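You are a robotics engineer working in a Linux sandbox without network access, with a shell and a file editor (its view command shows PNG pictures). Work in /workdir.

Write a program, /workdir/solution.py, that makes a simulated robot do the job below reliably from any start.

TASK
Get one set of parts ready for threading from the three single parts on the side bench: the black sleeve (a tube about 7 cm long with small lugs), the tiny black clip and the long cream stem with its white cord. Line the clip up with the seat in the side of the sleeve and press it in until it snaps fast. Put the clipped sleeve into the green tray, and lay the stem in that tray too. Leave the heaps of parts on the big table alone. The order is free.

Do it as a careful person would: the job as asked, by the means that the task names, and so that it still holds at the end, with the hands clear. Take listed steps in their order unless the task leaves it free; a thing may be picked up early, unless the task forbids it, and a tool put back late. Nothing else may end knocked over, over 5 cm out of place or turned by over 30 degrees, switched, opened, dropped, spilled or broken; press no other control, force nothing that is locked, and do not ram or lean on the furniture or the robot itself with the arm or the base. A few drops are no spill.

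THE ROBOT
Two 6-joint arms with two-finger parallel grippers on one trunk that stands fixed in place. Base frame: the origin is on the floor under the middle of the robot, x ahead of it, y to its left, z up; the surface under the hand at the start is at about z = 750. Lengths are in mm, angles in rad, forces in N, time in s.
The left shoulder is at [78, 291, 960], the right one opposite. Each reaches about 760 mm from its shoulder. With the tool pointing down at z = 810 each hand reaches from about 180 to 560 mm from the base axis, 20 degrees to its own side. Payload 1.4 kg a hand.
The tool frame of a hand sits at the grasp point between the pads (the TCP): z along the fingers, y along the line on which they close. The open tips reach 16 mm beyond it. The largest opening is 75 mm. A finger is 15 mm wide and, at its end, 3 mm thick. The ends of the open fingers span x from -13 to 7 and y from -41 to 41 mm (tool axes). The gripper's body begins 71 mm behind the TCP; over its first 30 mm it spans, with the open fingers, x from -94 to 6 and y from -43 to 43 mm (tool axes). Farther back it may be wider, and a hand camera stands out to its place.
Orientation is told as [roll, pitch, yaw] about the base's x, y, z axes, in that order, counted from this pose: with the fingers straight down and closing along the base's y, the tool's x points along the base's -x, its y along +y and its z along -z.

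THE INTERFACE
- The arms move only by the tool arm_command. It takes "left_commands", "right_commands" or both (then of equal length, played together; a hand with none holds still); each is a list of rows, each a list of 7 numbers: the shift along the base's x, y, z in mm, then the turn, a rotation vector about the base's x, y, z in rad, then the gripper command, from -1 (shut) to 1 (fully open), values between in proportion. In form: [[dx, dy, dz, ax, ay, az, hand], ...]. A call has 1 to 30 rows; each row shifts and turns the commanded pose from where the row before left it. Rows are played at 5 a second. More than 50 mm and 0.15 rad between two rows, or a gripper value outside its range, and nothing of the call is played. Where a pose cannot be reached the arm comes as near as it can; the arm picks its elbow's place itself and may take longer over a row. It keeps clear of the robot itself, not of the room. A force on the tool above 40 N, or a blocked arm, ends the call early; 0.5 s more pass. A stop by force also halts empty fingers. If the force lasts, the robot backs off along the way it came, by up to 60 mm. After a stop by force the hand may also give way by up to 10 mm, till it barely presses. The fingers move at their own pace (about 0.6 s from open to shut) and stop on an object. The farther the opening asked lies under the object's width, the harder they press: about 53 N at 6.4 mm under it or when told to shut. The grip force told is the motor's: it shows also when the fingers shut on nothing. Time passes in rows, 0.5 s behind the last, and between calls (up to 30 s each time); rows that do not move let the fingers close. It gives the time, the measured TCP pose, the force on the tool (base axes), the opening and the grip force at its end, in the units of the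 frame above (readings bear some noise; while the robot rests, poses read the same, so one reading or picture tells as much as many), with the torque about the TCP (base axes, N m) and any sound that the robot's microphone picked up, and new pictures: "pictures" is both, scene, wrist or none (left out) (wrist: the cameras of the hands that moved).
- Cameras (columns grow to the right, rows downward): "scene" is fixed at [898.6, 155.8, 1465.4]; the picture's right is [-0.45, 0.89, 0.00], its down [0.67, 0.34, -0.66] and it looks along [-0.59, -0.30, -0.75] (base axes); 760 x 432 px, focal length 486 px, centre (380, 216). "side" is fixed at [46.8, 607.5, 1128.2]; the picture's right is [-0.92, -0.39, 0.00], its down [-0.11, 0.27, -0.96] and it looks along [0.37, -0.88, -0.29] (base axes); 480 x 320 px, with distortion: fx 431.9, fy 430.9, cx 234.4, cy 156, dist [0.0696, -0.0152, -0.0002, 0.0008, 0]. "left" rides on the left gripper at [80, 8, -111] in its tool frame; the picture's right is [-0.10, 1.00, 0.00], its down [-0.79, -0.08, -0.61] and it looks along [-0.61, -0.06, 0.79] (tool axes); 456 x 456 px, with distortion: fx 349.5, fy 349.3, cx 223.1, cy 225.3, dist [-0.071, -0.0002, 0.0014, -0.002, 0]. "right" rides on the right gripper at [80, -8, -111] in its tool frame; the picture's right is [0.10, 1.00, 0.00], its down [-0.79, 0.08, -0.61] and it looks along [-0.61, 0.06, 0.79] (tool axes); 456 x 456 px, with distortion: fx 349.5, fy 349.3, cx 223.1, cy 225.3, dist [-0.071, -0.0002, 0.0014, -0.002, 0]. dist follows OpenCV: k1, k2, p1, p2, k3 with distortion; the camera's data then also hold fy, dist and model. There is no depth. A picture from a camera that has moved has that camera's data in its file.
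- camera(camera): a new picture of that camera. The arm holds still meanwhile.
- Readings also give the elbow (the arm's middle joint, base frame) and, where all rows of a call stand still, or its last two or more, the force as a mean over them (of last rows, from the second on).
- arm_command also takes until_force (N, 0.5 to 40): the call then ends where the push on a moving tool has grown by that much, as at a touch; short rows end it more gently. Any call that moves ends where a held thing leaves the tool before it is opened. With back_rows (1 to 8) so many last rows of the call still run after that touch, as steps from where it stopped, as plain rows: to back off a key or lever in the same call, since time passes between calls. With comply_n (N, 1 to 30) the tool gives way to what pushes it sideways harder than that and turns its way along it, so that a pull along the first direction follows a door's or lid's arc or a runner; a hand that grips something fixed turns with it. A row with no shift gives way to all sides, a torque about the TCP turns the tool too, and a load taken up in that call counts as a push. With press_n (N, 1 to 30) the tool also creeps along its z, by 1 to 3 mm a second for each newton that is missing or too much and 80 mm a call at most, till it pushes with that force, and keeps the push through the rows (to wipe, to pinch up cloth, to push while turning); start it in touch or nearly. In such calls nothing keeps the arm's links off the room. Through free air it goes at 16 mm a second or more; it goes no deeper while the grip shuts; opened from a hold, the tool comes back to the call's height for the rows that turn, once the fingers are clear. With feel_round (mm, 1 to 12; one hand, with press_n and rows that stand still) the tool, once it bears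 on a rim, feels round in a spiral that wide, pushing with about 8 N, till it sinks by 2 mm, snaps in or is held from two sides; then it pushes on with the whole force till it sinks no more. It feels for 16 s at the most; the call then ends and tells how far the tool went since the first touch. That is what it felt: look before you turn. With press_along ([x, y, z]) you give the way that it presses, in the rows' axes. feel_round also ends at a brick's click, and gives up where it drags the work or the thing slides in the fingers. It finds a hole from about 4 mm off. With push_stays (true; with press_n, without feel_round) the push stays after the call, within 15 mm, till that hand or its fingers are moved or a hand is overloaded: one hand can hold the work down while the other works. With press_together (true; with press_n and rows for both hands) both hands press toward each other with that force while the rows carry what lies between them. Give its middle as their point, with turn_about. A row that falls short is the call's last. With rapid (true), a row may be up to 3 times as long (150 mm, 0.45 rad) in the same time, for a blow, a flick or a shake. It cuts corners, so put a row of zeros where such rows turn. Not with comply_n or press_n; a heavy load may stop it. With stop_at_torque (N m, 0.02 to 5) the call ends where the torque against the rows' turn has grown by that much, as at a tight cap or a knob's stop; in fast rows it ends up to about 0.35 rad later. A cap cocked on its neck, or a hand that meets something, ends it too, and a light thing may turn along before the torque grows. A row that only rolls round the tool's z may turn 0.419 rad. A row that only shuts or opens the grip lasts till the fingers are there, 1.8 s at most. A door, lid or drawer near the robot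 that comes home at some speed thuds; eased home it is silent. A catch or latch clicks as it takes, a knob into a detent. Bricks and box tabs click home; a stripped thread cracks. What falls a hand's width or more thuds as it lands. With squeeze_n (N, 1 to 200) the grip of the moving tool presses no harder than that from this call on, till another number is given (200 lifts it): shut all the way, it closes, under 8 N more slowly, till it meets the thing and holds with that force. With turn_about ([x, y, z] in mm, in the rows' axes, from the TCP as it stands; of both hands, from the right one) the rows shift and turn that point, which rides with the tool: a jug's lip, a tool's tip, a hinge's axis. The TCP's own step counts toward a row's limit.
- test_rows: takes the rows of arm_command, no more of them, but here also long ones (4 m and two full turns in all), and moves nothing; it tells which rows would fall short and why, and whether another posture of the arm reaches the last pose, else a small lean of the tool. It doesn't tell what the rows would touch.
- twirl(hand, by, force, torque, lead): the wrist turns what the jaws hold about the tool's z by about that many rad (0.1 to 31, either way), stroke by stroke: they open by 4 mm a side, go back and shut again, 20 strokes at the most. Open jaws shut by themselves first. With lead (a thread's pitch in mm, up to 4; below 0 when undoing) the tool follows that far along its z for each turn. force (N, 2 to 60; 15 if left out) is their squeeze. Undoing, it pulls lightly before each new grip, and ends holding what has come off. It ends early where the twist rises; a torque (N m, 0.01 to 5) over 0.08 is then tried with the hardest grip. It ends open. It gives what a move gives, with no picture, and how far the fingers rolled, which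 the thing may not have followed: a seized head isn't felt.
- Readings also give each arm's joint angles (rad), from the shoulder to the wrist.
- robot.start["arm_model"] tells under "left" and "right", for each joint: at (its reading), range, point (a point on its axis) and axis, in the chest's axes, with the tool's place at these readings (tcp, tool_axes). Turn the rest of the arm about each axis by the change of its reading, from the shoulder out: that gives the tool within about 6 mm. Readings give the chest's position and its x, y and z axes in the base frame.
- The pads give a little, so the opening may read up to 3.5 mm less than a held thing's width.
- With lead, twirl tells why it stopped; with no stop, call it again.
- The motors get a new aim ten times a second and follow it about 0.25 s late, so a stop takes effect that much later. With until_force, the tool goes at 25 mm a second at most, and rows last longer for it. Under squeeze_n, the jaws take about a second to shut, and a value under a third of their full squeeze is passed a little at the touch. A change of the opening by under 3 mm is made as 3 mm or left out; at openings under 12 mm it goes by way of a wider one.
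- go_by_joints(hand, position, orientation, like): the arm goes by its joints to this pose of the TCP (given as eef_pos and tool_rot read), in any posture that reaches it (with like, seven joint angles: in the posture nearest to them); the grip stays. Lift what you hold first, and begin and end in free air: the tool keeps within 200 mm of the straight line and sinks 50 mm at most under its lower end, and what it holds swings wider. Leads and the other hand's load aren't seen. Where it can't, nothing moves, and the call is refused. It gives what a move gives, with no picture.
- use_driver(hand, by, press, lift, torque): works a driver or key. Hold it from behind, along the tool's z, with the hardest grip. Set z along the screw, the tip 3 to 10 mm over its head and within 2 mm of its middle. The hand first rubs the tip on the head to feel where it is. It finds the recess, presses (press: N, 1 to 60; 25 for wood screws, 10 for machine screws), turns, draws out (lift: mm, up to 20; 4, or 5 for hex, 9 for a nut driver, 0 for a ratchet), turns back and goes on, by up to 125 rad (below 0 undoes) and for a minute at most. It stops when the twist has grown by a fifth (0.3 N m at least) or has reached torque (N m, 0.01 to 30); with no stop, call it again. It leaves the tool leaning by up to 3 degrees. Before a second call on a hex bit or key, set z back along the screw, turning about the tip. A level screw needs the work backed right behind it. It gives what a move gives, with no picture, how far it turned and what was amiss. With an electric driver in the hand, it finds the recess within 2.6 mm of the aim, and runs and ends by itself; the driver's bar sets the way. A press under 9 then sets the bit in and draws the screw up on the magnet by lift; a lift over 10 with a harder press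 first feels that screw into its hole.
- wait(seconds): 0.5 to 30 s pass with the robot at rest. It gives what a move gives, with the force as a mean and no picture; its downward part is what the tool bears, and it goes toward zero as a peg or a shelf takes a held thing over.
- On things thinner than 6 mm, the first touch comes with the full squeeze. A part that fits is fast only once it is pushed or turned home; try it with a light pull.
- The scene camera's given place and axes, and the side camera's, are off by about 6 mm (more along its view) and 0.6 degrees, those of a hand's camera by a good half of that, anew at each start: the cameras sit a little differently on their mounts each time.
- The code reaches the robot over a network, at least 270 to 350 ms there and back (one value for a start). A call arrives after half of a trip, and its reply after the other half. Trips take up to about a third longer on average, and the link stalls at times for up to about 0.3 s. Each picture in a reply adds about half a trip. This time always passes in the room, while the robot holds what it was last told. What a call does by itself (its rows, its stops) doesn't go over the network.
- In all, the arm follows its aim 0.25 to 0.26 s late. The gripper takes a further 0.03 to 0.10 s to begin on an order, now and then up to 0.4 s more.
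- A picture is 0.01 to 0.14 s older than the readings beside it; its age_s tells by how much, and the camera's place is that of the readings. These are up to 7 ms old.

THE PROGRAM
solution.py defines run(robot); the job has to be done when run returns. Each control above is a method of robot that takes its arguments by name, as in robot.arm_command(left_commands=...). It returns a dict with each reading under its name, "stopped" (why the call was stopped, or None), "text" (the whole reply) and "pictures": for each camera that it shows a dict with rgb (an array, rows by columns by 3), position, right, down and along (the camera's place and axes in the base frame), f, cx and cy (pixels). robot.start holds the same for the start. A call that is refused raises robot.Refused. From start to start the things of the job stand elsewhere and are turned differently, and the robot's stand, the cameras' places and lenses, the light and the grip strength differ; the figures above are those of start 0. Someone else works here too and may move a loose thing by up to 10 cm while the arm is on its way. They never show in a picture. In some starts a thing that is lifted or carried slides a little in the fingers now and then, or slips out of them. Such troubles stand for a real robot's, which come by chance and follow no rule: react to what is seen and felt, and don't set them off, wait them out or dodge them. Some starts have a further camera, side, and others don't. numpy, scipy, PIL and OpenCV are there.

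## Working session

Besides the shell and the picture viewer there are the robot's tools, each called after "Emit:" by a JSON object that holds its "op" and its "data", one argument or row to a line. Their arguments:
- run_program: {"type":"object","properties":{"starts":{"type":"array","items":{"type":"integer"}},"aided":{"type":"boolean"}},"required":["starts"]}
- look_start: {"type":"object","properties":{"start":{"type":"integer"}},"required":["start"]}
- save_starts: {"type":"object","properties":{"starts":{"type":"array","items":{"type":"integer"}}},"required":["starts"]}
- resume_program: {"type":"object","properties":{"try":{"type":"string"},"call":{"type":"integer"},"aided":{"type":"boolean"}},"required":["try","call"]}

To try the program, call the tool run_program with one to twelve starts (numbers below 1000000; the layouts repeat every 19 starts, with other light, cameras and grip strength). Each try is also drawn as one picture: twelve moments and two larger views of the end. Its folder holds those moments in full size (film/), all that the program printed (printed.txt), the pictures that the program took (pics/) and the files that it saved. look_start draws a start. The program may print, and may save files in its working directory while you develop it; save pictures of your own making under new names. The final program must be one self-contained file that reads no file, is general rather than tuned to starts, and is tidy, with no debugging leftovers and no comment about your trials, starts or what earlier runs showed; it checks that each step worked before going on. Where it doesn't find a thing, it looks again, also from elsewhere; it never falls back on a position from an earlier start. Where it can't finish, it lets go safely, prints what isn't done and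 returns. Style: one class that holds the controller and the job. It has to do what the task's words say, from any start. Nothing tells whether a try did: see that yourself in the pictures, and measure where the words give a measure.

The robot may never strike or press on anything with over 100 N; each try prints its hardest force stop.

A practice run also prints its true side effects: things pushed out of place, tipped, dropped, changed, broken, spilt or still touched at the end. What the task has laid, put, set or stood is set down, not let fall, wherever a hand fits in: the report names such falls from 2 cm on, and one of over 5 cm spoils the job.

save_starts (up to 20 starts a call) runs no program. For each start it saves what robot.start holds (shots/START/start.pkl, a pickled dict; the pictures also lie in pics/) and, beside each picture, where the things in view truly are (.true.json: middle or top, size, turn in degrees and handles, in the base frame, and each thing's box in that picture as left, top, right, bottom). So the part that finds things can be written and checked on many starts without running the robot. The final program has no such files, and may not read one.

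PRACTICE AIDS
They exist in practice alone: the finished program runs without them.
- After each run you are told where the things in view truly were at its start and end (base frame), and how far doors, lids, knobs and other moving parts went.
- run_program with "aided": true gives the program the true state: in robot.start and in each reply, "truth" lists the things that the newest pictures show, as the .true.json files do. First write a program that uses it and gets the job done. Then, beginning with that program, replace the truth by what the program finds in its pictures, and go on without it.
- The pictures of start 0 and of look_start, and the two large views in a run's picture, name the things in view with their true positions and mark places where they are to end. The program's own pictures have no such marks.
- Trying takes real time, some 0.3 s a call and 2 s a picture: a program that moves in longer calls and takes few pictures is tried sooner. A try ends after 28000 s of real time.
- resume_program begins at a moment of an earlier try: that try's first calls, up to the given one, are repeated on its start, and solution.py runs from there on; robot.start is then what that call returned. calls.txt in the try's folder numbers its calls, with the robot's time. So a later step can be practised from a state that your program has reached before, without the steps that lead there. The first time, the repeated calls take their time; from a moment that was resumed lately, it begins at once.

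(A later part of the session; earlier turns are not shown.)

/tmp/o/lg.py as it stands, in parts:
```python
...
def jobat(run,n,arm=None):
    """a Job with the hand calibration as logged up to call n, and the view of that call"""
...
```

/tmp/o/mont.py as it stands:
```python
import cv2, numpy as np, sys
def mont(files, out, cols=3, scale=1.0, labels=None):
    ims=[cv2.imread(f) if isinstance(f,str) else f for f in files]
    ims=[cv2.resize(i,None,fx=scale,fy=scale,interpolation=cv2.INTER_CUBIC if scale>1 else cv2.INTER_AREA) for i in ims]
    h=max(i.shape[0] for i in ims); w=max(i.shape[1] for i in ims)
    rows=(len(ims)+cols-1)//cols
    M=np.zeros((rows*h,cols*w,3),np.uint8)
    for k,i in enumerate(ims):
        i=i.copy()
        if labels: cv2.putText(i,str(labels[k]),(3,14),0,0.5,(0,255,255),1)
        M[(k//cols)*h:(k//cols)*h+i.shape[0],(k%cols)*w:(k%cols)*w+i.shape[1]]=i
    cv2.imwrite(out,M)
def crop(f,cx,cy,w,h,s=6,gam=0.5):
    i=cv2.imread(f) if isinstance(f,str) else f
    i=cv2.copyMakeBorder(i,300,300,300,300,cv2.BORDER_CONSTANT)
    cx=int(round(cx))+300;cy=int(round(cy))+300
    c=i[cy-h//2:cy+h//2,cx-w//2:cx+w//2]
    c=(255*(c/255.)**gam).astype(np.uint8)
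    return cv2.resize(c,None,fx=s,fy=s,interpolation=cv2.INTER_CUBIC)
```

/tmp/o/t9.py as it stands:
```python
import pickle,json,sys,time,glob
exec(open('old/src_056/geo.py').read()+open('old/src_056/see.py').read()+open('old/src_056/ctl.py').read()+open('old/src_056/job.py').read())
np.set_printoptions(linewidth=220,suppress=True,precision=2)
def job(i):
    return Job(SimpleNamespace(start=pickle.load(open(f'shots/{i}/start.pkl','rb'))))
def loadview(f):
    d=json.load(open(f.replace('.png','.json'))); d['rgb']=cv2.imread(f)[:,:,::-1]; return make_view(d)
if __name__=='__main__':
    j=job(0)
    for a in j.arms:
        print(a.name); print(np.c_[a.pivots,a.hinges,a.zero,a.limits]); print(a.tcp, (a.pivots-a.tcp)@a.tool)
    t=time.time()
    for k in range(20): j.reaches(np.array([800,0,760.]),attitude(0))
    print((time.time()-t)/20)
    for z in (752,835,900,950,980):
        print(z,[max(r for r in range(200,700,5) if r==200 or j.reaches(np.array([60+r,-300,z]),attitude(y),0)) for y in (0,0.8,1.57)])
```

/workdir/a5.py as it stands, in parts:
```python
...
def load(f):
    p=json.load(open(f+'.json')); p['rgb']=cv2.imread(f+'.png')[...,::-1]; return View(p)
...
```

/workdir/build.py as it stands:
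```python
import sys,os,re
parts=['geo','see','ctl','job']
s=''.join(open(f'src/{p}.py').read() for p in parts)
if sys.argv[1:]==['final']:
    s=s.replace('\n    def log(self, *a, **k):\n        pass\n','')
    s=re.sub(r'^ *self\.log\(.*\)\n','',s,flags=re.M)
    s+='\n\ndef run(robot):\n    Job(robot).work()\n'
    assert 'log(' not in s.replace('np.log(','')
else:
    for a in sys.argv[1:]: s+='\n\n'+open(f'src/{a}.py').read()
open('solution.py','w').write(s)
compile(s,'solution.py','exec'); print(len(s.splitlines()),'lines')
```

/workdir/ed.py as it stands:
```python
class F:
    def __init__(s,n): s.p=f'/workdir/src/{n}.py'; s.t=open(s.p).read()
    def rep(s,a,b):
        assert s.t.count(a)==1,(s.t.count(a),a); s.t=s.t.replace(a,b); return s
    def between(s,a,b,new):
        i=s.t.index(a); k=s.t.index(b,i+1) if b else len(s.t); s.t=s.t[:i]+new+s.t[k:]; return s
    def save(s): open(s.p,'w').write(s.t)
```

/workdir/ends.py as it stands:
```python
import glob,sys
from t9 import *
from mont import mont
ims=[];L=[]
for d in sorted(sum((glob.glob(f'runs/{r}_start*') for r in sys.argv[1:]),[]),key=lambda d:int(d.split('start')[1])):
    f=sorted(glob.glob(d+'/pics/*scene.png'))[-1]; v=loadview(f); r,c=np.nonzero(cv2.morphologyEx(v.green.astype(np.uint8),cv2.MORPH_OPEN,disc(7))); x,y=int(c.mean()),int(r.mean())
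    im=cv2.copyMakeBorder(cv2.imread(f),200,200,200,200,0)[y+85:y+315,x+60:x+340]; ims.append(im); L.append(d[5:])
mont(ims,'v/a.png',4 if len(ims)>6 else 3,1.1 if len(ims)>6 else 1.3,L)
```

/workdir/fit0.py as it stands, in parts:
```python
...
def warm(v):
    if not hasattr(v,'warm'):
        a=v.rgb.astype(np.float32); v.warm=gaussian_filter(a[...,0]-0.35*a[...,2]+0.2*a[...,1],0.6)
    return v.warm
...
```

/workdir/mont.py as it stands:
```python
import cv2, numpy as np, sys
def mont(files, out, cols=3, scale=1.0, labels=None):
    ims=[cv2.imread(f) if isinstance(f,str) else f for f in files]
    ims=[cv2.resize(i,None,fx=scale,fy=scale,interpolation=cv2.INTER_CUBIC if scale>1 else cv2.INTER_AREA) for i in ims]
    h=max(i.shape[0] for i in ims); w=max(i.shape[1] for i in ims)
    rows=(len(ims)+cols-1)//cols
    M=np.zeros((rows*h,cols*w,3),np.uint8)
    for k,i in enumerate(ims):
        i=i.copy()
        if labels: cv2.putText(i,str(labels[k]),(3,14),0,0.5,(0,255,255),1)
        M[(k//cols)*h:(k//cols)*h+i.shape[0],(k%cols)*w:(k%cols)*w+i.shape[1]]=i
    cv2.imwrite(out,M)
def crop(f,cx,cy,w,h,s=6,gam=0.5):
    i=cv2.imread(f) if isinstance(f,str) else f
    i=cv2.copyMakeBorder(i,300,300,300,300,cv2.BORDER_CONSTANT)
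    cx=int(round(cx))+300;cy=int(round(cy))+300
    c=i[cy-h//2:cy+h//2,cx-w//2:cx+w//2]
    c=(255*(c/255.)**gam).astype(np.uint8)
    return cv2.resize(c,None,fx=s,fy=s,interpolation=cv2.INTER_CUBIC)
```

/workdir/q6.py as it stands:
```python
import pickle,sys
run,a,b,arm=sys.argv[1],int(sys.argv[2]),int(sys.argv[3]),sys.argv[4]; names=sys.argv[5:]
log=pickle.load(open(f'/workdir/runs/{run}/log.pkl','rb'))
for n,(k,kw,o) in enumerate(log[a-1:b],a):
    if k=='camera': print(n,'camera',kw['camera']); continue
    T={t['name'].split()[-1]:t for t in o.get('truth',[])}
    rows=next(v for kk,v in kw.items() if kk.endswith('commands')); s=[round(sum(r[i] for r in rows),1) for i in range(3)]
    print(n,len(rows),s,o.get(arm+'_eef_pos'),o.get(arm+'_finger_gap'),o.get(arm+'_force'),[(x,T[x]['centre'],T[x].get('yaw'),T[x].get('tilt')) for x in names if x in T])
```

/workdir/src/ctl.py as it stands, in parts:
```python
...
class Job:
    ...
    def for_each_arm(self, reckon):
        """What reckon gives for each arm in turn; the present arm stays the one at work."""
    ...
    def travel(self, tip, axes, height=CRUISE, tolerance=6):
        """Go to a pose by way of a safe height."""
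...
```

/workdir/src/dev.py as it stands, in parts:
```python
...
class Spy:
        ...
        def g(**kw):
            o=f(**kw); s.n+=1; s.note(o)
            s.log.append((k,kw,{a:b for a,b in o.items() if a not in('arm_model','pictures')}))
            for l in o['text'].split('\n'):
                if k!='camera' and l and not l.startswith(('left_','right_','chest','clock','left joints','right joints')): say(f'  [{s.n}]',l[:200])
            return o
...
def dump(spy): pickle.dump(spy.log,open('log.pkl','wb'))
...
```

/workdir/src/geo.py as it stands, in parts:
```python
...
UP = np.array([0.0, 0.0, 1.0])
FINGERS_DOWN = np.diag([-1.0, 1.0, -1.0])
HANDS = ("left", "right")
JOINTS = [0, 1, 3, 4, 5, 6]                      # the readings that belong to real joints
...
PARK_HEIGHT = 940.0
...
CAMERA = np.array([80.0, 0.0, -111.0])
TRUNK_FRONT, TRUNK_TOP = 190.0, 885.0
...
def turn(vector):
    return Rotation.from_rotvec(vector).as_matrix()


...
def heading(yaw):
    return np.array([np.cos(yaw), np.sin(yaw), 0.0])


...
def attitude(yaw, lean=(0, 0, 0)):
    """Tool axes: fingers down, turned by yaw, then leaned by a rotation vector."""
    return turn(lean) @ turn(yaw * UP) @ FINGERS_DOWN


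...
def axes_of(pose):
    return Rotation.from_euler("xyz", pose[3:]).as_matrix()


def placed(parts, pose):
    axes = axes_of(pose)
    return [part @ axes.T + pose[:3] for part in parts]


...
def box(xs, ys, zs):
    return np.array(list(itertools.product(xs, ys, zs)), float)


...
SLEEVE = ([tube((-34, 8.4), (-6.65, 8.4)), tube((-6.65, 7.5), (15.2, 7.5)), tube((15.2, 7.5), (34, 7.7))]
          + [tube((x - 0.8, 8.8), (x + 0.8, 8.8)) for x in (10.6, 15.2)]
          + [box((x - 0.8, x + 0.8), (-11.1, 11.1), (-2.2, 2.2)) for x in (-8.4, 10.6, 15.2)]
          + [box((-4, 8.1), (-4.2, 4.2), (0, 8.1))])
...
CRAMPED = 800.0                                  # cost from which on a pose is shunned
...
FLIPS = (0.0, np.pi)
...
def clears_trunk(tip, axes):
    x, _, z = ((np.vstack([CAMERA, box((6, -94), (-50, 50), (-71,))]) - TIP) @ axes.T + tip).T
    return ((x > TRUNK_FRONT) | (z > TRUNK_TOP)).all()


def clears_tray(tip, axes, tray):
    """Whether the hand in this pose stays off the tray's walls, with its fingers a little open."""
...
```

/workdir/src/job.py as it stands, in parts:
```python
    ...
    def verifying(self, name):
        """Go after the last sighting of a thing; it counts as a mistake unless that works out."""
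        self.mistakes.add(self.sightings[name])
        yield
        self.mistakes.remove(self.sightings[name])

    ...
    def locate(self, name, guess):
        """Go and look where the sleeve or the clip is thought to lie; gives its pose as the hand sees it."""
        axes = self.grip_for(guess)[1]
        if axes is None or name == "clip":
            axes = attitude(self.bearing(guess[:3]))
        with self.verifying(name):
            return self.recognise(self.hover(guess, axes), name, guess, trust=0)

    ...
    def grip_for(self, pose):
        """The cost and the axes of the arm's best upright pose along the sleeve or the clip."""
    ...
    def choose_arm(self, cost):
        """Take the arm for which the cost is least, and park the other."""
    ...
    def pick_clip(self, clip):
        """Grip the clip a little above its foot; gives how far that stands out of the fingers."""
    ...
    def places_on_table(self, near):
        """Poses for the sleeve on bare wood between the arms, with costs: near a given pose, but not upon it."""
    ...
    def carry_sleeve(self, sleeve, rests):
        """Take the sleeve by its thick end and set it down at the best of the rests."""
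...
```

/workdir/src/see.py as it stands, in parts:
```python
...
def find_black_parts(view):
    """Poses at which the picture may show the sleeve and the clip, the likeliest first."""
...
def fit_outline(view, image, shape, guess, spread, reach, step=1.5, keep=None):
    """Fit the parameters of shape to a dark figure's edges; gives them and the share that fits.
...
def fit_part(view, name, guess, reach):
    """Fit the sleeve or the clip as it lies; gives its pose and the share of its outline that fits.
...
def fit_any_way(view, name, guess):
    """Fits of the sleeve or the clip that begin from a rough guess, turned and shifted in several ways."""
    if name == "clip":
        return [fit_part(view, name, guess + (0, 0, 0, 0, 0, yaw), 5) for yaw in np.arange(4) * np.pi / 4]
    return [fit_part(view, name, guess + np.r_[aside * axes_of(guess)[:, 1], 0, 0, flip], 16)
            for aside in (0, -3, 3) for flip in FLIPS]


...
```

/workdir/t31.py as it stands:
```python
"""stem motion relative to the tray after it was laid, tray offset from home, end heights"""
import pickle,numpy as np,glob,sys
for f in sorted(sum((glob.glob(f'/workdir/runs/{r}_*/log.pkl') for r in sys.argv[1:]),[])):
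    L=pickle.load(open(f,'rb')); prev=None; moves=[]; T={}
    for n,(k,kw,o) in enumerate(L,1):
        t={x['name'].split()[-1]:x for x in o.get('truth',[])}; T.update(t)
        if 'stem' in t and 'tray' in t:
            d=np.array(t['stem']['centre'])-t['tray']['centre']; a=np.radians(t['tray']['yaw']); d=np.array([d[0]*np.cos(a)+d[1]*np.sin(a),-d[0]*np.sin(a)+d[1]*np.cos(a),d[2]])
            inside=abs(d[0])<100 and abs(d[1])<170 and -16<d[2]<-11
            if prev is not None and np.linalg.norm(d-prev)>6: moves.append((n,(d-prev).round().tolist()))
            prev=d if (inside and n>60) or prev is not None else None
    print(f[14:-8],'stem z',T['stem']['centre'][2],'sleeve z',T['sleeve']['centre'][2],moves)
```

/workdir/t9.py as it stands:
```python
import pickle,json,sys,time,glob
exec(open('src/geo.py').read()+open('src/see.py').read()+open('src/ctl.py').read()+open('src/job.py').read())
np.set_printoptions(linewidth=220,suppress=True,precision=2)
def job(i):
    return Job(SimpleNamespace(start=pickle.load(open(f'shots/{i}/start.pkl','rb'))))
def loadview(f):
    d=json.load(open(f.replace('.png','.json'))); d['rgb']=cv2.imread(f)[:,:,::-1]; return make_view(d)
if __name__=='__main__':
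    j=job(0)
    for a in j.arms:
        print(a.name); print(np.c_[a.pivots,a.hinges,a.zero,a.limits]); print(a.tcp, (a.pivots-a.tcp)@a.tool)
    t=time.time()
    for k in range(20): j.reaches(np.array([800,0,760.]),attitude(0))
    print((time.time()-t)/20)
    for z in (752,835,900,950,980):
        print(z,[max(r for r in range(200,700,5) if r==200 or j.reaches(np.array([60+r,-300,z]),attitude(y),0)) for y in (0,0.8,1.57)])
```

View /workdir/v/a.png

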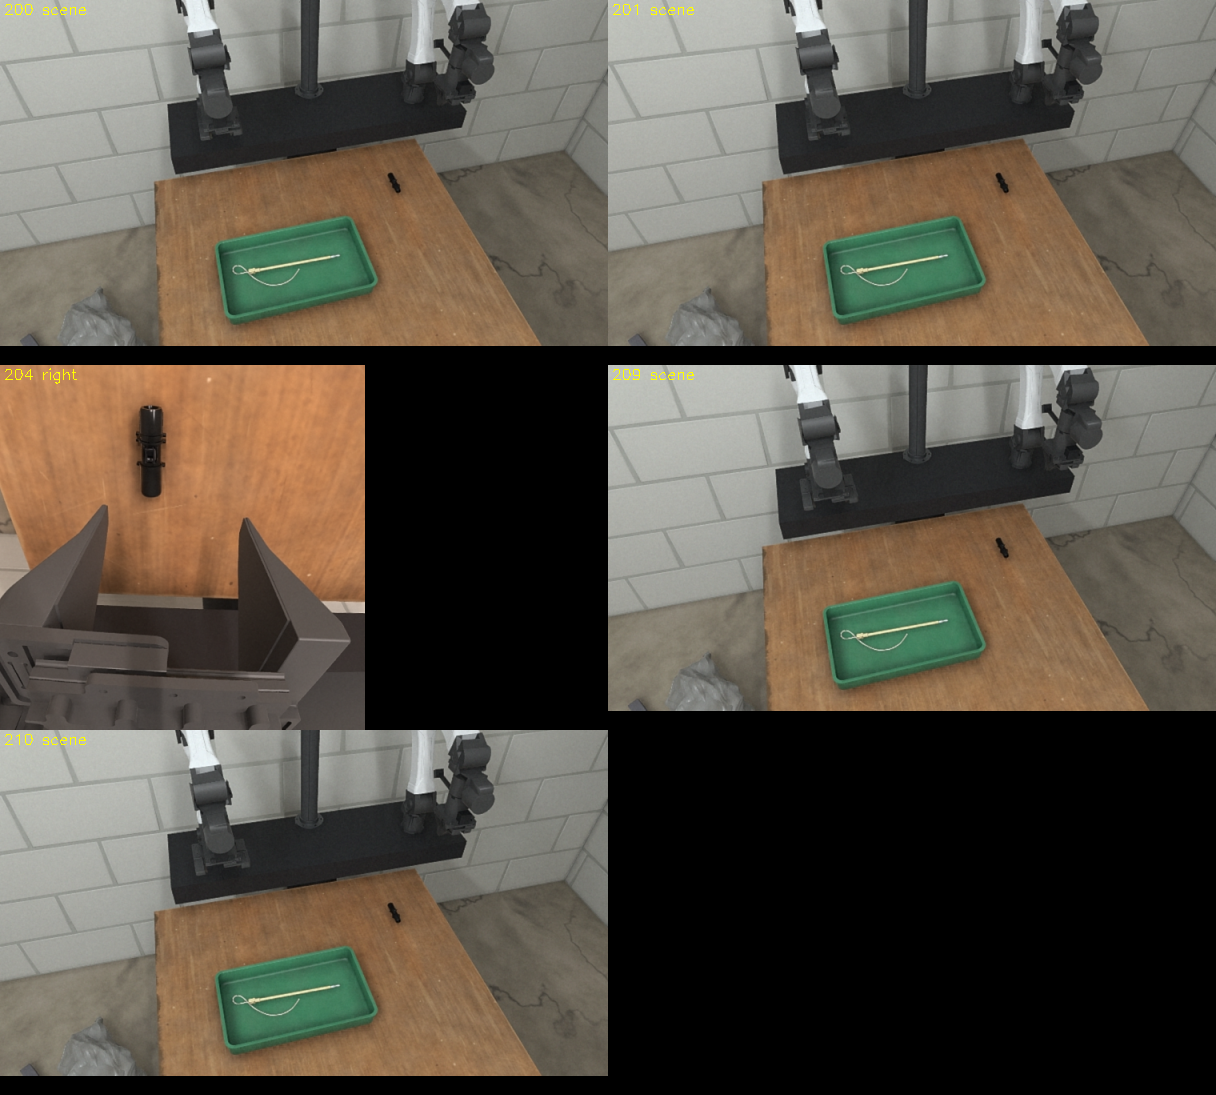

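```bash
cd /workdir && cat > t45.py <<'EOF'
from lg import *
import os
for run in ['043_start115','056_start153','041_start134','062_start174','065_start193','065_start196','065_start200']:
    log=pickle.load(open(f'runs/{run}/log.pkl','rb')); out=[]
    for arm in HANDS:
        aim=None; best=(999,); bestr=(999,)
        first=next(c for c in log if c[0]=='arm_command')
        for n,(k,kw,o) in enumerate(log,1):
            if k!='arm_command': continue
            rd=(np.array(o[arm+'_eef_pos']),axes_of(np.r_[0,0,0,o[arm+'_tool_rot']])@FINGERS_DOWN)
            pts=np.vstack([CAMERA, box((6, -94), (-50, 50), (-71,))])
            P=pts@rd[1].T+rd[0]; P=P[P[:,2]<875]
            if len(P): bestr=min(bestr,(P[:,0].min().round(1),n))
            rows=kw.get(arm+'_commands')
            if aim is None:
                if rows is None: aim=rd; 
                else:
                    i=int(run.split('start')[1])
                    if not os.path.exists(f'shots/{i}'): aim=rd; continue
                    st=pickle.load(open(f'shots/{i}/start.pkl','rb')); aim=(np.array(st[arm+'_eef_pos']),axes_of(np.r_[0,0,0,st[arm+'_tool_rot']])@FINGERS_DOWN)
            for r in rows or []:
                aim=(aim[0]+r[:3],turn(r[3:6])@aim[1]); P=pts@aim[1].T+aim[0]; P=P[P[:,2]<875]
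                if len(P): best=min(best,(P[:,0].min().round(1),n))
            if rows and (o['stopped'] or 'out of reach' in o['text']): aim=rd
        print(run,arm,'cmd',best,'read',bestr)
EOF
python3 t45.py | sed 's/np.float64//g'; grep -h "recognise sleeve" runs/043_start115/more.txt runs/056_start153/more.txt runs/041_start134/more.txt| cut -c1-100; grep -h "out of reach" runs/036*/more.txt | head -5
```

```text
043_start115 left cmd ((187.7), 164) read ((250.7), 147)
043_start115 right cmd ((187.7), 187) read ((245.3), 188)
056_start153 left cmd ((189.7), 185) read ((253.6), 168)
056_start153 right cmd ((188.4), 207) read ((244.7), 209)
041_start134 left cmd (999,) read (999,)
041_start134 right cmd ((200.9), 169) read ((242.2), 133)
062_start174 left cmd ((198.4), 131) read ((228.7), 194)
062_start174 right cmd ((233.1), 60) read ((233.5), 61)
065_start193 left cmd ((202.5), 103) read ((264.9), 116)
065_start193 right cmd ((218.6), 161) read ((217.8), 163)
065_start196 left cmd ((182.5), 157) read ((182.0), 137)
065_start196 right cmd ((195.4), 176) read ((196.8), 176)
065_start200 left cmd (999,) read (999,)
065_start200 right cmd ((189.5), 196) read ((197.1), 190)
[113] l recognise sleeve [268.9   4.7 758.4] [0.1 0.  9.7] 1.59
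[136] l recognise sleeve [266.6   3.6 759.5] [-1.2  0.   9.3] 1.39
[180] r recognise sleeve [272.4  -0.3 761.6] [-0.3  0.  11.3] 1.71
[133] l recognise sleeve [271.1   4.5 762. ] [0.2 0.  9.1] 1.97
[159] l recognise sleeve [268.1   3.4 762.5] [0.2 0.  9.1] 1.78
[200] r recognise sleeve [273.7  -0.5 763.6] [ 0.1  0.  11.7] 2.00
[204] r recognise sleeve [273.2   0.5 764.3] [ 0.1  0.  12.3] 1.74
[113] r recognise sleeve [275.8   0.5 756.9] [-0.3  0.  11.5] 1.71
[152] r recognise sleeve [ 263.6 -201.2  757.5] [ -0.4   0.  357.8] 1.72
[183] r recognise sleeve [ 261.6 -200.1  756.9] [ -0.1   0.  359.9] 1.68
[236] r recognise sleeve [ 263.3 -204.5  757.3] [ -0.4   0.  357.2] 1.72grep: runs/036*/more.txt: No such file or directory
```

```bash
cd /workdir && cat > t46.py <<'EOF'
"""roll hypotheses on all logged sleeve views"""
from lg import *
import re,sys,os
from multiprocessing import Pool
def fp(view,guess,reach=16):
    tint = view.warm[view.wood].sum() / max(view.orange[view.wood].sum(), 1)
    dimmed = np.minimum(view.warm, 1.3 * tint * view.orange)
    return fit_outline(view, dimmed, lambda pose: placed(SLEEVE, pose), guess, (10, 10, 3, 0.05, 0, 0.2), reach)
def one(run):
    out=[]
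    for m in re.finditer(r'\[(\d+)\] \w recognise sleeve \[([^\]]*)\] \[([^\]]*)\] ([\d.]+)',open(f'runs/{run}/more.txt').read()):
        n=int(m[1]); j,v=jobat(run,n); g=np.r_[np.array(m[2].split(),float),0,0,np.radians(float(m[3].split()[2]))]; g[2]=758.4
        T=None
        for k,kw,o in pickle.load(open(f'runs/{run}/log.pkl','rb'))[:n]:
            for t in o.get('truth',[]):
                if t['name'].endswith('sleeve'): T=t
        s=[max(fp(v,g+(0,0,0,r,0,f))[1] for f in FLIPS) for r in (0.72,-0.72)]
        out.append((run,n,T['tilt'] if T else -1,float(m[4])*0.48,*s))
    return out
if __name__=='__main__':
    runs=[r[5:] for r in sorted(glob.glob('runs/05[5-7]_*')+glob.glob('runs/06[25]_*')+['runs/041_start101','runs/044_start129'])]
    R=sum(Pool(6).map(one,runs),[]); pickle.dump(R,open('roll.pkl','wb'))
    print(len(R))
    for r in sorted(R,key=lambda r:-max(r[4:])/r[3])[:25]: print(r[:3],np.round(r[3:],2),round(max(r[4:])/r[3],2))
    print([(r[:3],np.round(r[3:],2)) for r in R if r[2]>10])
EOF
nproc; time python3 t46.py
```

```text
2
284
('041_start101', 300, 42) [0.59 0.68 0.88] 1.48
('065_start210', 175, 42) [0.54 0.76 0.53] 1.41
('065_start210', 145, 42) [0.63 0.88 0.64] 1.39
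('055_start136', 145, 0) [0.3  0.42 0.36] 1.38
('044_start129', 275, 42) [0.68 0.74 0.92] 1.36
('044_start129', 270, 42) [0.7  0.71 0.93] 1.34
('055_start144', 213, 0) [0.34 0.4  0.39] 1.18
('041_start101', 225, 0) [0.56 0.54 0.57] 1.02
('056_start157', 198, 0) [0.84 0.73 0.82] 0.97
('056_start157', 192, 0) [0.86 0.73 0.82] 0.95
('041_start101', 269, 0) [0.78 0.68 0.71] 0.91
('055_start147', 141, 0) [0.78 0.67 0.69] 0.88
('062_start172', 104, 0) [0.89 0.78 0.7 ] 0.88
('056_start158', 168, 0) [0.71 0.62 0.6 ] 0.88
('065_start193', 119, 0) [0.85 0.75 0.69] 0.87
('062_start172', 201, 0) [0.92 0.8  0.74] 0.87
('065_start172', 136, 0) [0.91 0.79 0.71] 0.87
('055_start136', 145, 0) [0.8  0.69 0.64] 0.87
('062_start180', 98, 0) [0.9  0.73 0.78] 0.86
('057_start164', 140, 0) [0.87 0.75 0.7 ] 0.86
('065_start172', 106, 0) [0.87 0.75 0.7 ] 0.86
('065_start210', 236, 0) [0.85 0.73 0.69] 0.86
('044_start129', 365, 0) [0.92 0.79 0.76] 0.86
('057_start164', 175, 0) [0.95 0.81 0.75] 0.86
('062_start180', 191, 0) [0.91 0.71 0.78] 0.85
[(('041_start101', 300, 42), array([0.59, 0.68, 0.88])), (('044_start129', 270, 42), array([0.7 , 0.71, 0.93])), (('044_start129', 275, 42), array([0.68, 0.74, 0.92])), (('065_start210', 145, 42), array([0.63, 0.88, 0.64])), (('065_start210', 175, 42), array([0.54, 0.76, 0.53]))]
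real	0m55.213s
user	1m45.373s
sys	0m1.254s
```

```bash
cd /workdir && cat > e72.py <<'EOF'
from ed import F
F('geo').rep('TRUNK_FRONT, TRUNK_TOP = 190.0, 885.0','TRUNK_FRONT, TRUNK_TOP = 178.0, 885.0').rep('''def clears_trunk(tip, axes):''','''def clears_trunk(tip, axes, spare=12):''').rep('((x > TRUNK_FRONT) |','((x > TRUNK_FRONT + spare) |').rep('''SEAT = np''','''LUG_ROLL = 0.72                                  # how far a sleeve has rolled that leans on its lugs
SEAT = np''').save()
F('see').rep('''    pose, share = fit_outline(view, dimmed, lambda pose: placed(SLEEVE, pose),
                              guess * (1, 1, 1, 0.6, 0, 1), (10, 10, 3, 0.05, 0, 0.2), reach)
''','''    guess = np.r_[guess[:3], LUG_ROLL * round(guess[3] / LUG_ROLL), 0, guess[5]]
    pose, share = fit_outline(view, dimmed, lambda pose: placed(SLEEVE, pose), guess, (10, 10, 3, 0.05, 0, 0.2), reach)
''').rep('''    return [fit_part(view, name, guess + np.r_[aside * axes_of(guess)[:, 1], 0, 0, flip], 16)
            for aside in (0, -3, 3) for flip in FLIPS]
''','''    across = heading(guess[5] + np.pi / 2)
    return [fit_part(view, name, np.r_[guess[:3] + aside * across, roll, 0, guess[5] + flip], 16)
            for aside, roll in ((0, 0), (-3, 0), (3, 0), (0, -LUG_ROLL), (0, LUG_ROLL)) for flip in FLIPS]
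''').save()
F('ctl').rep('TRUNK_FRONT + 110','TRUNK_FRONT + 120').rep('''        u, _, vt = np.linalg.svd((np.array(model["tool_axes"], float) @ chest_axes).T)
''','''        pivots = np.array(model["point"])[JOINTS] @ chest_axes + chest
        u, _, vt = np.linalg.svd((np.array(model["tool_axes"], float) @ chest_axes).T)
''').rep('''            pivots=np.array(model["point"])[JOINTS] @ chest_axes + chest,
            hinges=hinges / np.linalg.norm(hinges, axis=1)[:, None],
            tcp=np.array(model["tcp"]) @ chest_axes + chest, tool=u @ vt,
''','''            pivots=pivots, hinges=hinges / np.linalg.norm(hinges, axis=1)[:, None],
            tcp=np.array(model["tcp"]) @ chest_axes + chest, tool=u @ vt,
            parking=np.array([pivots[0, 0] + 150, pivots[0, 1], PARK_HEIGHT]),
''').rep('''        tip = np.r_[self.arm.pivots[0][:2], PARK_HEIGHT] + (150, 0, 0)
        if np.linalg.norm(self.pose()[0] - tip) > 40:
            self.travel(tip, attitude(0), tolerance=None)
''','''        if np.linalg.norm(self.pose()[0] - self.arm.parking) > 40:
            self.travel(self.arm.parking, attitude(0), tolerance=None)
''').rep('''        """Whether the arm can take this pose, with some reach and joint travel to spare."""
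        arm = self.arm
''','''        """Whether the arm can take this pose, with some reach and joint travel to spare and clear of the other."""
        arm = self.arm
        if any(np.linalg.norm(tip[:2] - other.parking[:2]) < 175 for other in self.arms if other is not arm):
            return False
''').save()
F('job').rep('''        guesses = sorted(find_black_parts(view)[name], key=lambda pose: np.linalg.norm(pose[:2] - expected[:2]))
        for guess in guesses[:3] + [expected]:
            pose, share = max(fit_any_way(view, name, guess),
                              key=lambda fit: fit[1] * (1 + trust * np.cos(fit[0][5] - expected[5])))
''','''        def merit(fit):
            return fit[1] * (1 + trust * np.cos(fit[0][5] - expected[5]) - 0.2 * abs(fit[0][3]))

        guesses = sorted(find_black_parts(view)[name], key=lambda pose: np.linalg.norm(pose[:2] - expected[:2]))
        for guess in guesses[:3] + [expected]:
            pose, share = max(fit_any_way(view, name, guess), key=merit)
''').rep('''                clear = clears_trunk(tip - 20 * UP, axes) and clears_tray(tip, axes, self.tray)
''','''                clear = clears_trunk(tip - 20 * UP, axes, 6 + self.arm.caution) and clears_tray(tip, axes, self.tray)
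''').rep('''        """Lay the clip on the seat and press it in; a sleeve that lies too cramped for that is moved first."""
''','''        """Lay the clip on the seat and press it in. A sleeve that lies cramped or rolled over is moved first."""
''').between('''        if all(self.for_each_arm(lambda: self.grip_for(sleeve)[0] > CRAMPED''','''        foot = self.pick_clip(clip)''','''        with self.verifying("clip"):
            self.choose_arm(lambda: max(min(self.grip_for(sleeve)[0], 3 * CRAMPED), self.grip_for(clip)[0]))
        if np.isfinite(self.grip_for(sleeve)[0]):
            sleeve = self.locate("sleeve", sleeve)
        clip = self.locate("clip", clip)
        if self.grip_for(sleeve)[0] > CRAMPED or abs(sleeve[3]) > LUG_ROLL / 2:
            return self.carry_sleeve(sleeve, self.places_on_table(clip, -sleeve[3] / 2))
''').rep('def places_on_table(self, near):','def places_on_table(self, near, roll=0):').rep('np.r_[spot, 0, 0, yaw]) for yaw','np.r_[spot, roll, 0, yaw]) for yaw').save()
EOF
python3 e72.py && python3 build.py dev x6 && awk 'length>120 && !/self.log/' src/geo.py src/see.py src/ctl.py src/job.py
```

```text
1534 lines
```

Emit:
{"op": "save_starts", "data": {
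  "starts": [210,191]
}}

```text
shots/210: start.pkl, pics/000_scene.true.json, pics/000_right.true.json, pics/000_left.true.json, pics/000_side.true.json
shots/191: start.pkl, pics/000_scene.true.json, pics/000_right.true.json, pics/000_left.true.json, pics/000_side.true.json
```

```bash
cd /workdir && python3 mkres.py 065_start210 139 >/dev/null && python3 build.py dev res x11
```

```text
1547 lines
```

Emit:
{"op": "resume_program", "data": {
  "try": "065_start210",
  "call": 139,
  "aided": true
}}

```text
start 210: the program ran to its end; ended at 434 s after 153 calls; force stops 0; side effects: none; picture: runs/067_start210/film.png
truly, at the start (base frame, mm): spare black sleeve middle [269.0, 5.0, 758.0], turned 11.0 degrees; green tray middle [525.0, -173.0, 776.0], turned 2.0 degrees; spare stem middle [389.0, -74.0, 754.0], turned 10.0 degrees; loose clip middle [280.0, 70.0, 752.0], turned 180.0 degrees; stem's tied cord middle [289.0, -191.0, 752.0]
truly, at the end (base frame, mm): spare black sleeve middle [570.0, -110.0, 762.0], turned -50.0 degrees; green tray middle [557.0, -134.0, 772.0], turned -2.0 degrees; spare stem middle [526.0, -118.0, 759.0], turned 85.0 degrees; stem's tied cord middle [563.0, -206.0, 756.0]; loose clip middle [571.0, -112.0, 771.0], turned 131.0 degrees
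truly, parts that move: white tip turns from 0 (shut) to 90 (open) degrees: -1.2 at the start, -1.2 to -1.2 on the way, -1.2 at the end
  [108] heard: snap
Done.
```

```bash
cd /workdir && cut -c1-170 runs/067_start210/more.txt | grep -v "seat\|track\|push\|pick" | head -40; python3 q6.py 067_start210 14 36 left sleeve | cut -c1-200; python3 build.py dev x6
```

```text
[1] l search tray 0 [ 552.9 -123.1  732.1    0.     0.     1.5]
[1] l left the clip is not fast in the sleeve the sleeve is not in the tray
[2] l search clip 0 [277.1  80.2 752.5   0.    0.    2.7]
[3] l search sleeve 0 [302.  169.7 758.4   0.    0.    3.1]
[10] l hand [[-0.34  0.12 -1.38] [-0.12  1.65  0.09] [-1.25  1.02 -1.3 ]] [ 1.3   0.24 -3.66] [0.23 0.05 0.1 ] 0.89
[12] l recognise sleeve [302.9 154.5 760.3] [ 42.1   0.  359. ] 1.88
[14] l recognise clip [272.1  67.7 752.5] [  0.    0.  170.7] 1.62
[16] l recognise sleeve [303.4 155.6 760.4] [ 42.9   0.  359.2] 1.90
[16] l sleeve plan [-26.4   0.   -6.    0.    0. ] [340.    0.  758.4  -0.4   0.    0. ]
[20] l recognise sleeve [300.7 155.7 760.7] [41.8  0.  -1.2] 1.73
[26] l clasp sleeve 16.1 [278.5 153.6 753.9]
[41] l search tray 0 [ 552.3 -123.4  747.9    0.     0.     1.5]
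[41] l left the clip is not fast in the sleeve the sleeve is not in the tray
[42] l search clip 0 [276.3  80.6 752.5   0.    0.    2.9]
[43] l search sleeve 0 [338.4  13.4 758.4   0.    0.   -3.1]
[51] l hand [[ 0.98 -0.19 -0.03] [ 0.72 -0.53  1.33] [ 0.61  0.26  0.15]] [ 1.94  0.7  -3.18] [ 0.   -0.02  0.13] 0.89
[53] l recognise sleeve [340.6   0.3 760.6] [0.1 0.  3.1] 1.88
[55] l recognise clip [274.1  67.7 752.5] [  0.    0.  170.8] 1.53
[59] l recognise clip [276.6  67.3 752.5] [  0.    0.  174.8] 1.59
[66] l table 754.82
[77] l clasp clip 6.3 [274.   64.6 756.6]
[79] l in hand -4.90 5.90 1.69 6.3 | true [-59.2  70.3  19. ] dy175 t1,0 S343,3
[82] l recognise sleeve [340.1   0.2 761.4] [ -1.2   0.  363.4] 1.51
[83] l in hand -5.10 5.90 1.69 6.3 | true [10.5 21.3 30. ] dy180 t1,0 S343,3
[95] l after open | true [ 2.  -0.1 10. ] dy181 t0,0 S343,3
  [108] heard: snap
[110] l after press | true [ 2.  -0.1  9. ] dy181 t0,0 S343,2
[113] l search tray 0 [ 552.1 -123.4  749.8    0.     0.     1.5]
[113] l left the sleeve is not in the tray
[114] l search sleeve 0 [339.5  12.8 758.4   0.    0.   -3.1]
[121] r hand [[-0.79 -0.55  2.99] [-0.3  -0.41  2.15] [-0.47 -0.87  1.13]] [ 1.38 -2.31  0.79] [-0.18  1.05  0.11] 0.93
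[123] r recognise sleeve [347.4  -2.8 755. ] [-0.3  0.   4.8] 1.87
[123] r sleeve plan [-26.4   0.   -6.    0.    0. ] [573.  -98.1 760.9   0.3   0.    5.5]
[128] r recognise sleeve [346.8  -1.9 755.5] [0.8 0.  5. ] 1.84
[133] r clasp sleeve 18.4 [321.7  -4.4 748.4]
[139] r walls [ -3.3 -12.8   0.    0.    0.    0. ]
[150] r stowed sleeve True
[153] r search tray 0 [ 551.7 -123.9  750.     0.     0.     1.5]
[153] r left
14 camera left
15 7 [24.1, 70.6, -1.7] [297.3, 154.8, 844.5] 75.0 [1.6, -1.3, -0.8] [('sleeve', [306.0, 159.0, 759.0], 0.0, 42)]
16 camera left
17 4 [0.0, 0.0, 0.0] [297.6, 154.9, 844.7] 40.0 [3.1, -1.5, -0.2] [('sleeve', [306.0, 159.0, 759.0], 0.0, 42)]
18 7 [-17.7, -2.5, 0.7] [279.9, 153.6, 848.6] 40.0 [-4.8, 7.2, 1.2] [('sleeve', [306.0, 159.0, 759.0], 0.0, 42)]
19 2 [-0.3, -1.3, -47.4] [280.3, 150.7, 803.4] 40.0 [1.3, 0.1, 1.8] [('sleeve', [306.0, 159.0, 759.0], 0.0, 42)]
20 camera left
21 7 [-3.3, 6.8, -18.1] [275.6, 158.4, 780.0] 40.0 [1.1, -0.6, 0.4] [('sleeve', [306.0, 159.0, 759.0], 0.0, 42)]
22 1 [1.4, -0.9, 5.3] [276.3, 159.0, 784.6] 40.0 [-1.8, 0.5, -1.3] [('sleeve', [306.0, 159.0, 759.0], 0.0, 42)]
23 3 [0.7, -1.5, -13.3] [281.7, 155.5, 776.8] 40.0 [-0.2, -0.4, 3.3] [('sleeve', [306.0, 159.0, 759.0], 0.0, 42)]
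24 6 [0.0, 0.0, -20.1] [281.2, 155.4, 766.1] 40.0 [-2.2, 0.8, 10.9] [('sleeve', [306.0, 159.0, 759.0], 0.0, 42)]
25 1 [-0.5, -0.1, 9.4] [280.9, 155.0, 766.6] 40.0 [-1.8, 0.7, 3.3] [('sleeve', [306.0, 159.0, 759.0], 0.0, 42)]
26 4 [0.0, 0.0, 0.0] [280.8, 158.0, 766.5] 16.1 [0.5, 0.1, 3.8] [('sleeve', [308.0, 160.0, 760.0], -1.0, 29)]
27 5 [2.3, 2.9, 31.0] [277.1, 161.1, 790.6] 16.1 [-0.2, -0.5, -3.2] [('sleeve', [303.0, 162.0, 784.0], -1.0, 29)]
28 2 [0.0, 0.0, 38.8] [278.7, 160.4, 829.9] 16.1 [3.1, -2.8, -2.3] [('sleeve', [305.0, 162.0, 823.0], -1.0, 29)]
29 5 [37.5, -156.8, -6.9] [317.2, 6.7, 827.6] 15.9 [-5.3, 5.9, 1.3] [('sleeve', [344.0, 7.0, 817.0], 1.0, 10)]
30 camera scene
31 1 [-1.0, -3.1, -4.6] [316.5, 3.3, 823.2] 15.9 [-3.6, 2.4, 1.1] [('sleeve', [343.0, 4.0, 813.0], 1.0, 9)]
32 6 [-0.3, 0.3, -41.2] [319.9, -0.0, 785.2] 15.9 [0.8, -0.3, 1.3] [('sleeve', [347.0, 0.0, 775.0], 1.0, 9)]
33 1 [-3.7, 3.6, -3.2] [317.2, 2.2, 781.0] 15.9 [0.2, 0.6, 1.8] [('sleeve', [344.0, 2.0, 771.0], 1.0, 9)]
34 5 [0.0, 0.0, -19.0] [315.7, 2.7, 771.3] 15.9 [-1.2, 3.0, 9.1] [('sleeve', [343.0, 3.0, 761.0], 1.0, 9)]
35 1 [-1.5, 0.5, 9.3] [315.9, 2.8, 772.1] 15.9 [-1.5, 1.5, 3.0] [('sleeve', [343.0, 3.0, 761.0], 1.0, 9)]
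36 4 [0.0, 0.0, 0.0] [316.7, -2.6, 775.3] 31.9 [0.4, 0.6, 2.7] [('sleeve', [343.0, 3.0, 758.0], 3.0, 0)]
1534 lines
```

```bash
cd /workdir && cp -r src old/src_067 && python3 ends.py 065 && python3 t31.py 065 | cut -c1-150
```

```text
065_start172 stem z 759.0 sleeve z 762.0 []
065_start182 stem z 759.0 sleeve z 762.0 []
065_start183 stem z 759.0 sleeve z 762.0 []
065_start187 stem z 759.0 sleeve z 762.0 []
065_start188 stem z 759.0 sleeve z 762.0 []
065_start191 stem z 759.0 sleeve z 762.0 []
065_start193 stem z 759.0 sleeve z 762.0 []
065_start196 stem z 758.0 sleeve z 762.0 []
065_start197 stem z 759.0 sleeve z 762.0 []
065_start199 stem z 759.0 sleeve z 762.0 []
065_start200 stem z 759.0 sleeve z 762.0 []
065_start210 stem z 759.0 sleeve z 758.0 []
```

View /workdir/v/a.png

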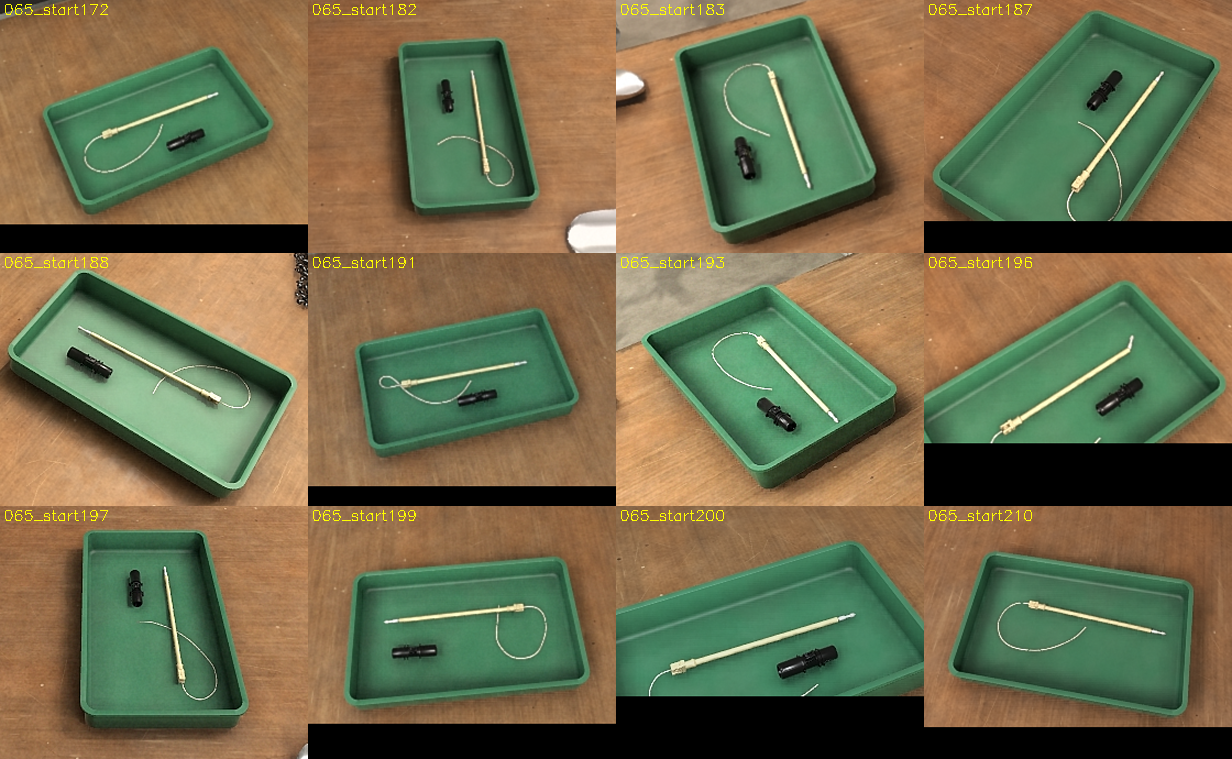

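```bash
cd /workdir && ls runs/065_start196 | grep -v fit_; cat > t47.py <<'EOF'
import pickle,glob,os
for run in sorted(glob.glob('runs/0[3-6]*_start*')):
    if not os.path.exists(run+'/log.pkl'): continue
    log=pickle.load(open(run+'/log.pkl','rb')); h=[]
    for n,(k,kw,o) in enumerate(log,1):
        for t in o.get('truth',[]):
            if 'tip' in t['name']: h.append((n,t))
    if h and int(run.split('start')[1])%19==6: print(run,h[-1]); 
EOF
python3 t47.py | cut -c1-330
```

```text
calls.txt
film
film.png
log.pkl
more.txt
pics
printed.txt
solution.py
runs/037_start6 (256, {'name': 'white tip', 'centre': [466.0, -64.0, 757.0], 'moves': 'turns', 'axis': [0.0, -0.01, -1.0], 'pivot': [466.0, -77.0, 757.0], 'now': -4.4, 'shut_open': [0.0, 90.0]})
runs/041_start101 (184, {'name': 'white tip', 'centre': [498.0, -63.0, 753.0], 'moves': 'turns', 'axis': [0.01, 0.0, 1.0], 'pivot': [485.0, -64.0, 753.0], 'now': 0.6, 'shut_open': [0.0, 90.0]})
runs/041_start6 (189, {'name': 'white tip', 'centre': [497.0, -63.0, 753.0], 'moves': 'turns', 'axis': [0.01, 0.0, 1.0], 'pivot': [484.0, -64.0, 753.0], 'now': -0.3, 'shut_open': [0.0, 90.0]})
runs/042_start101 (215, {'name': 'white tip', 'centre': [493.0, -295.0, 757.0], 'moves': 'turns', 'axis': [0.0, -0.01, 1.0], 'pivot': [500.0, -284.0, 757.0], 'now': -35.6, 'shut_open': [0.0, 90.0]})
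runs/042_start6 (215, {'name': 'white tip', 'centre': [480.0, -46.0, 757.0], 'moves': 'turns', 'axis': [0.0, 0.01, 1.0], 'pivot': [489.0, -55.0, 757.0], 'now': 43.2, 'shut_open': [0.0, 90.0]})
runs/043_start120 (307, {'name': 'white tip', 'centre': [499.0, -302.0, 757.0], 'moves': 'turns', 'axis': [0.0, -0.01, 1.0], 'pivot': [498.0, -290.0, 757.0], 'now': 0.0, 'shut_open': [0.0, 90.0]})
runs/044_start139 (72, {'name': 'white tip', 'centre': [471.0, -416.0, 757.0], 'moves': 'turns', 'axis': [0.0, -0.01, 1.0], 'pivot': [477.0, -404.0, 757.0], 'now': -31.9, 'shut_open': [0.0, 90.0]})
runs/056_start158 (244, {'name': 'white tip', 'centre': [502.0, -307.0, 757.0], 'moves': 'turns', 'axis': [0.0, -0.01, 1.0], 'pivot': [513.0, -300.0, 757.0], 'now': -60.8, 'shut_open': [0.0, 90.0]})
runs/062_start177 (226, {'name': 'white tip', 'centre': [498.0, -285.0, 757.0], 'moves': 'turns', 'axis': [0.0, -0.01, 1.0], 'pivot': [498.0, -273.0, 757.0], 'now': -3.4, 'shut_open': [0.0, 90.0]})
runs/065_start196 (201, {'name': 'white tip', 'centre': [471.0, -53.0, 757.0], 'moves': 'turns', 'axis': [0.0, 0.01, 1.0], 'pivot': [480.0, -63.0, 757.0], 'now': 38.2, 'shut_open': [0.0, 90.0]})
```

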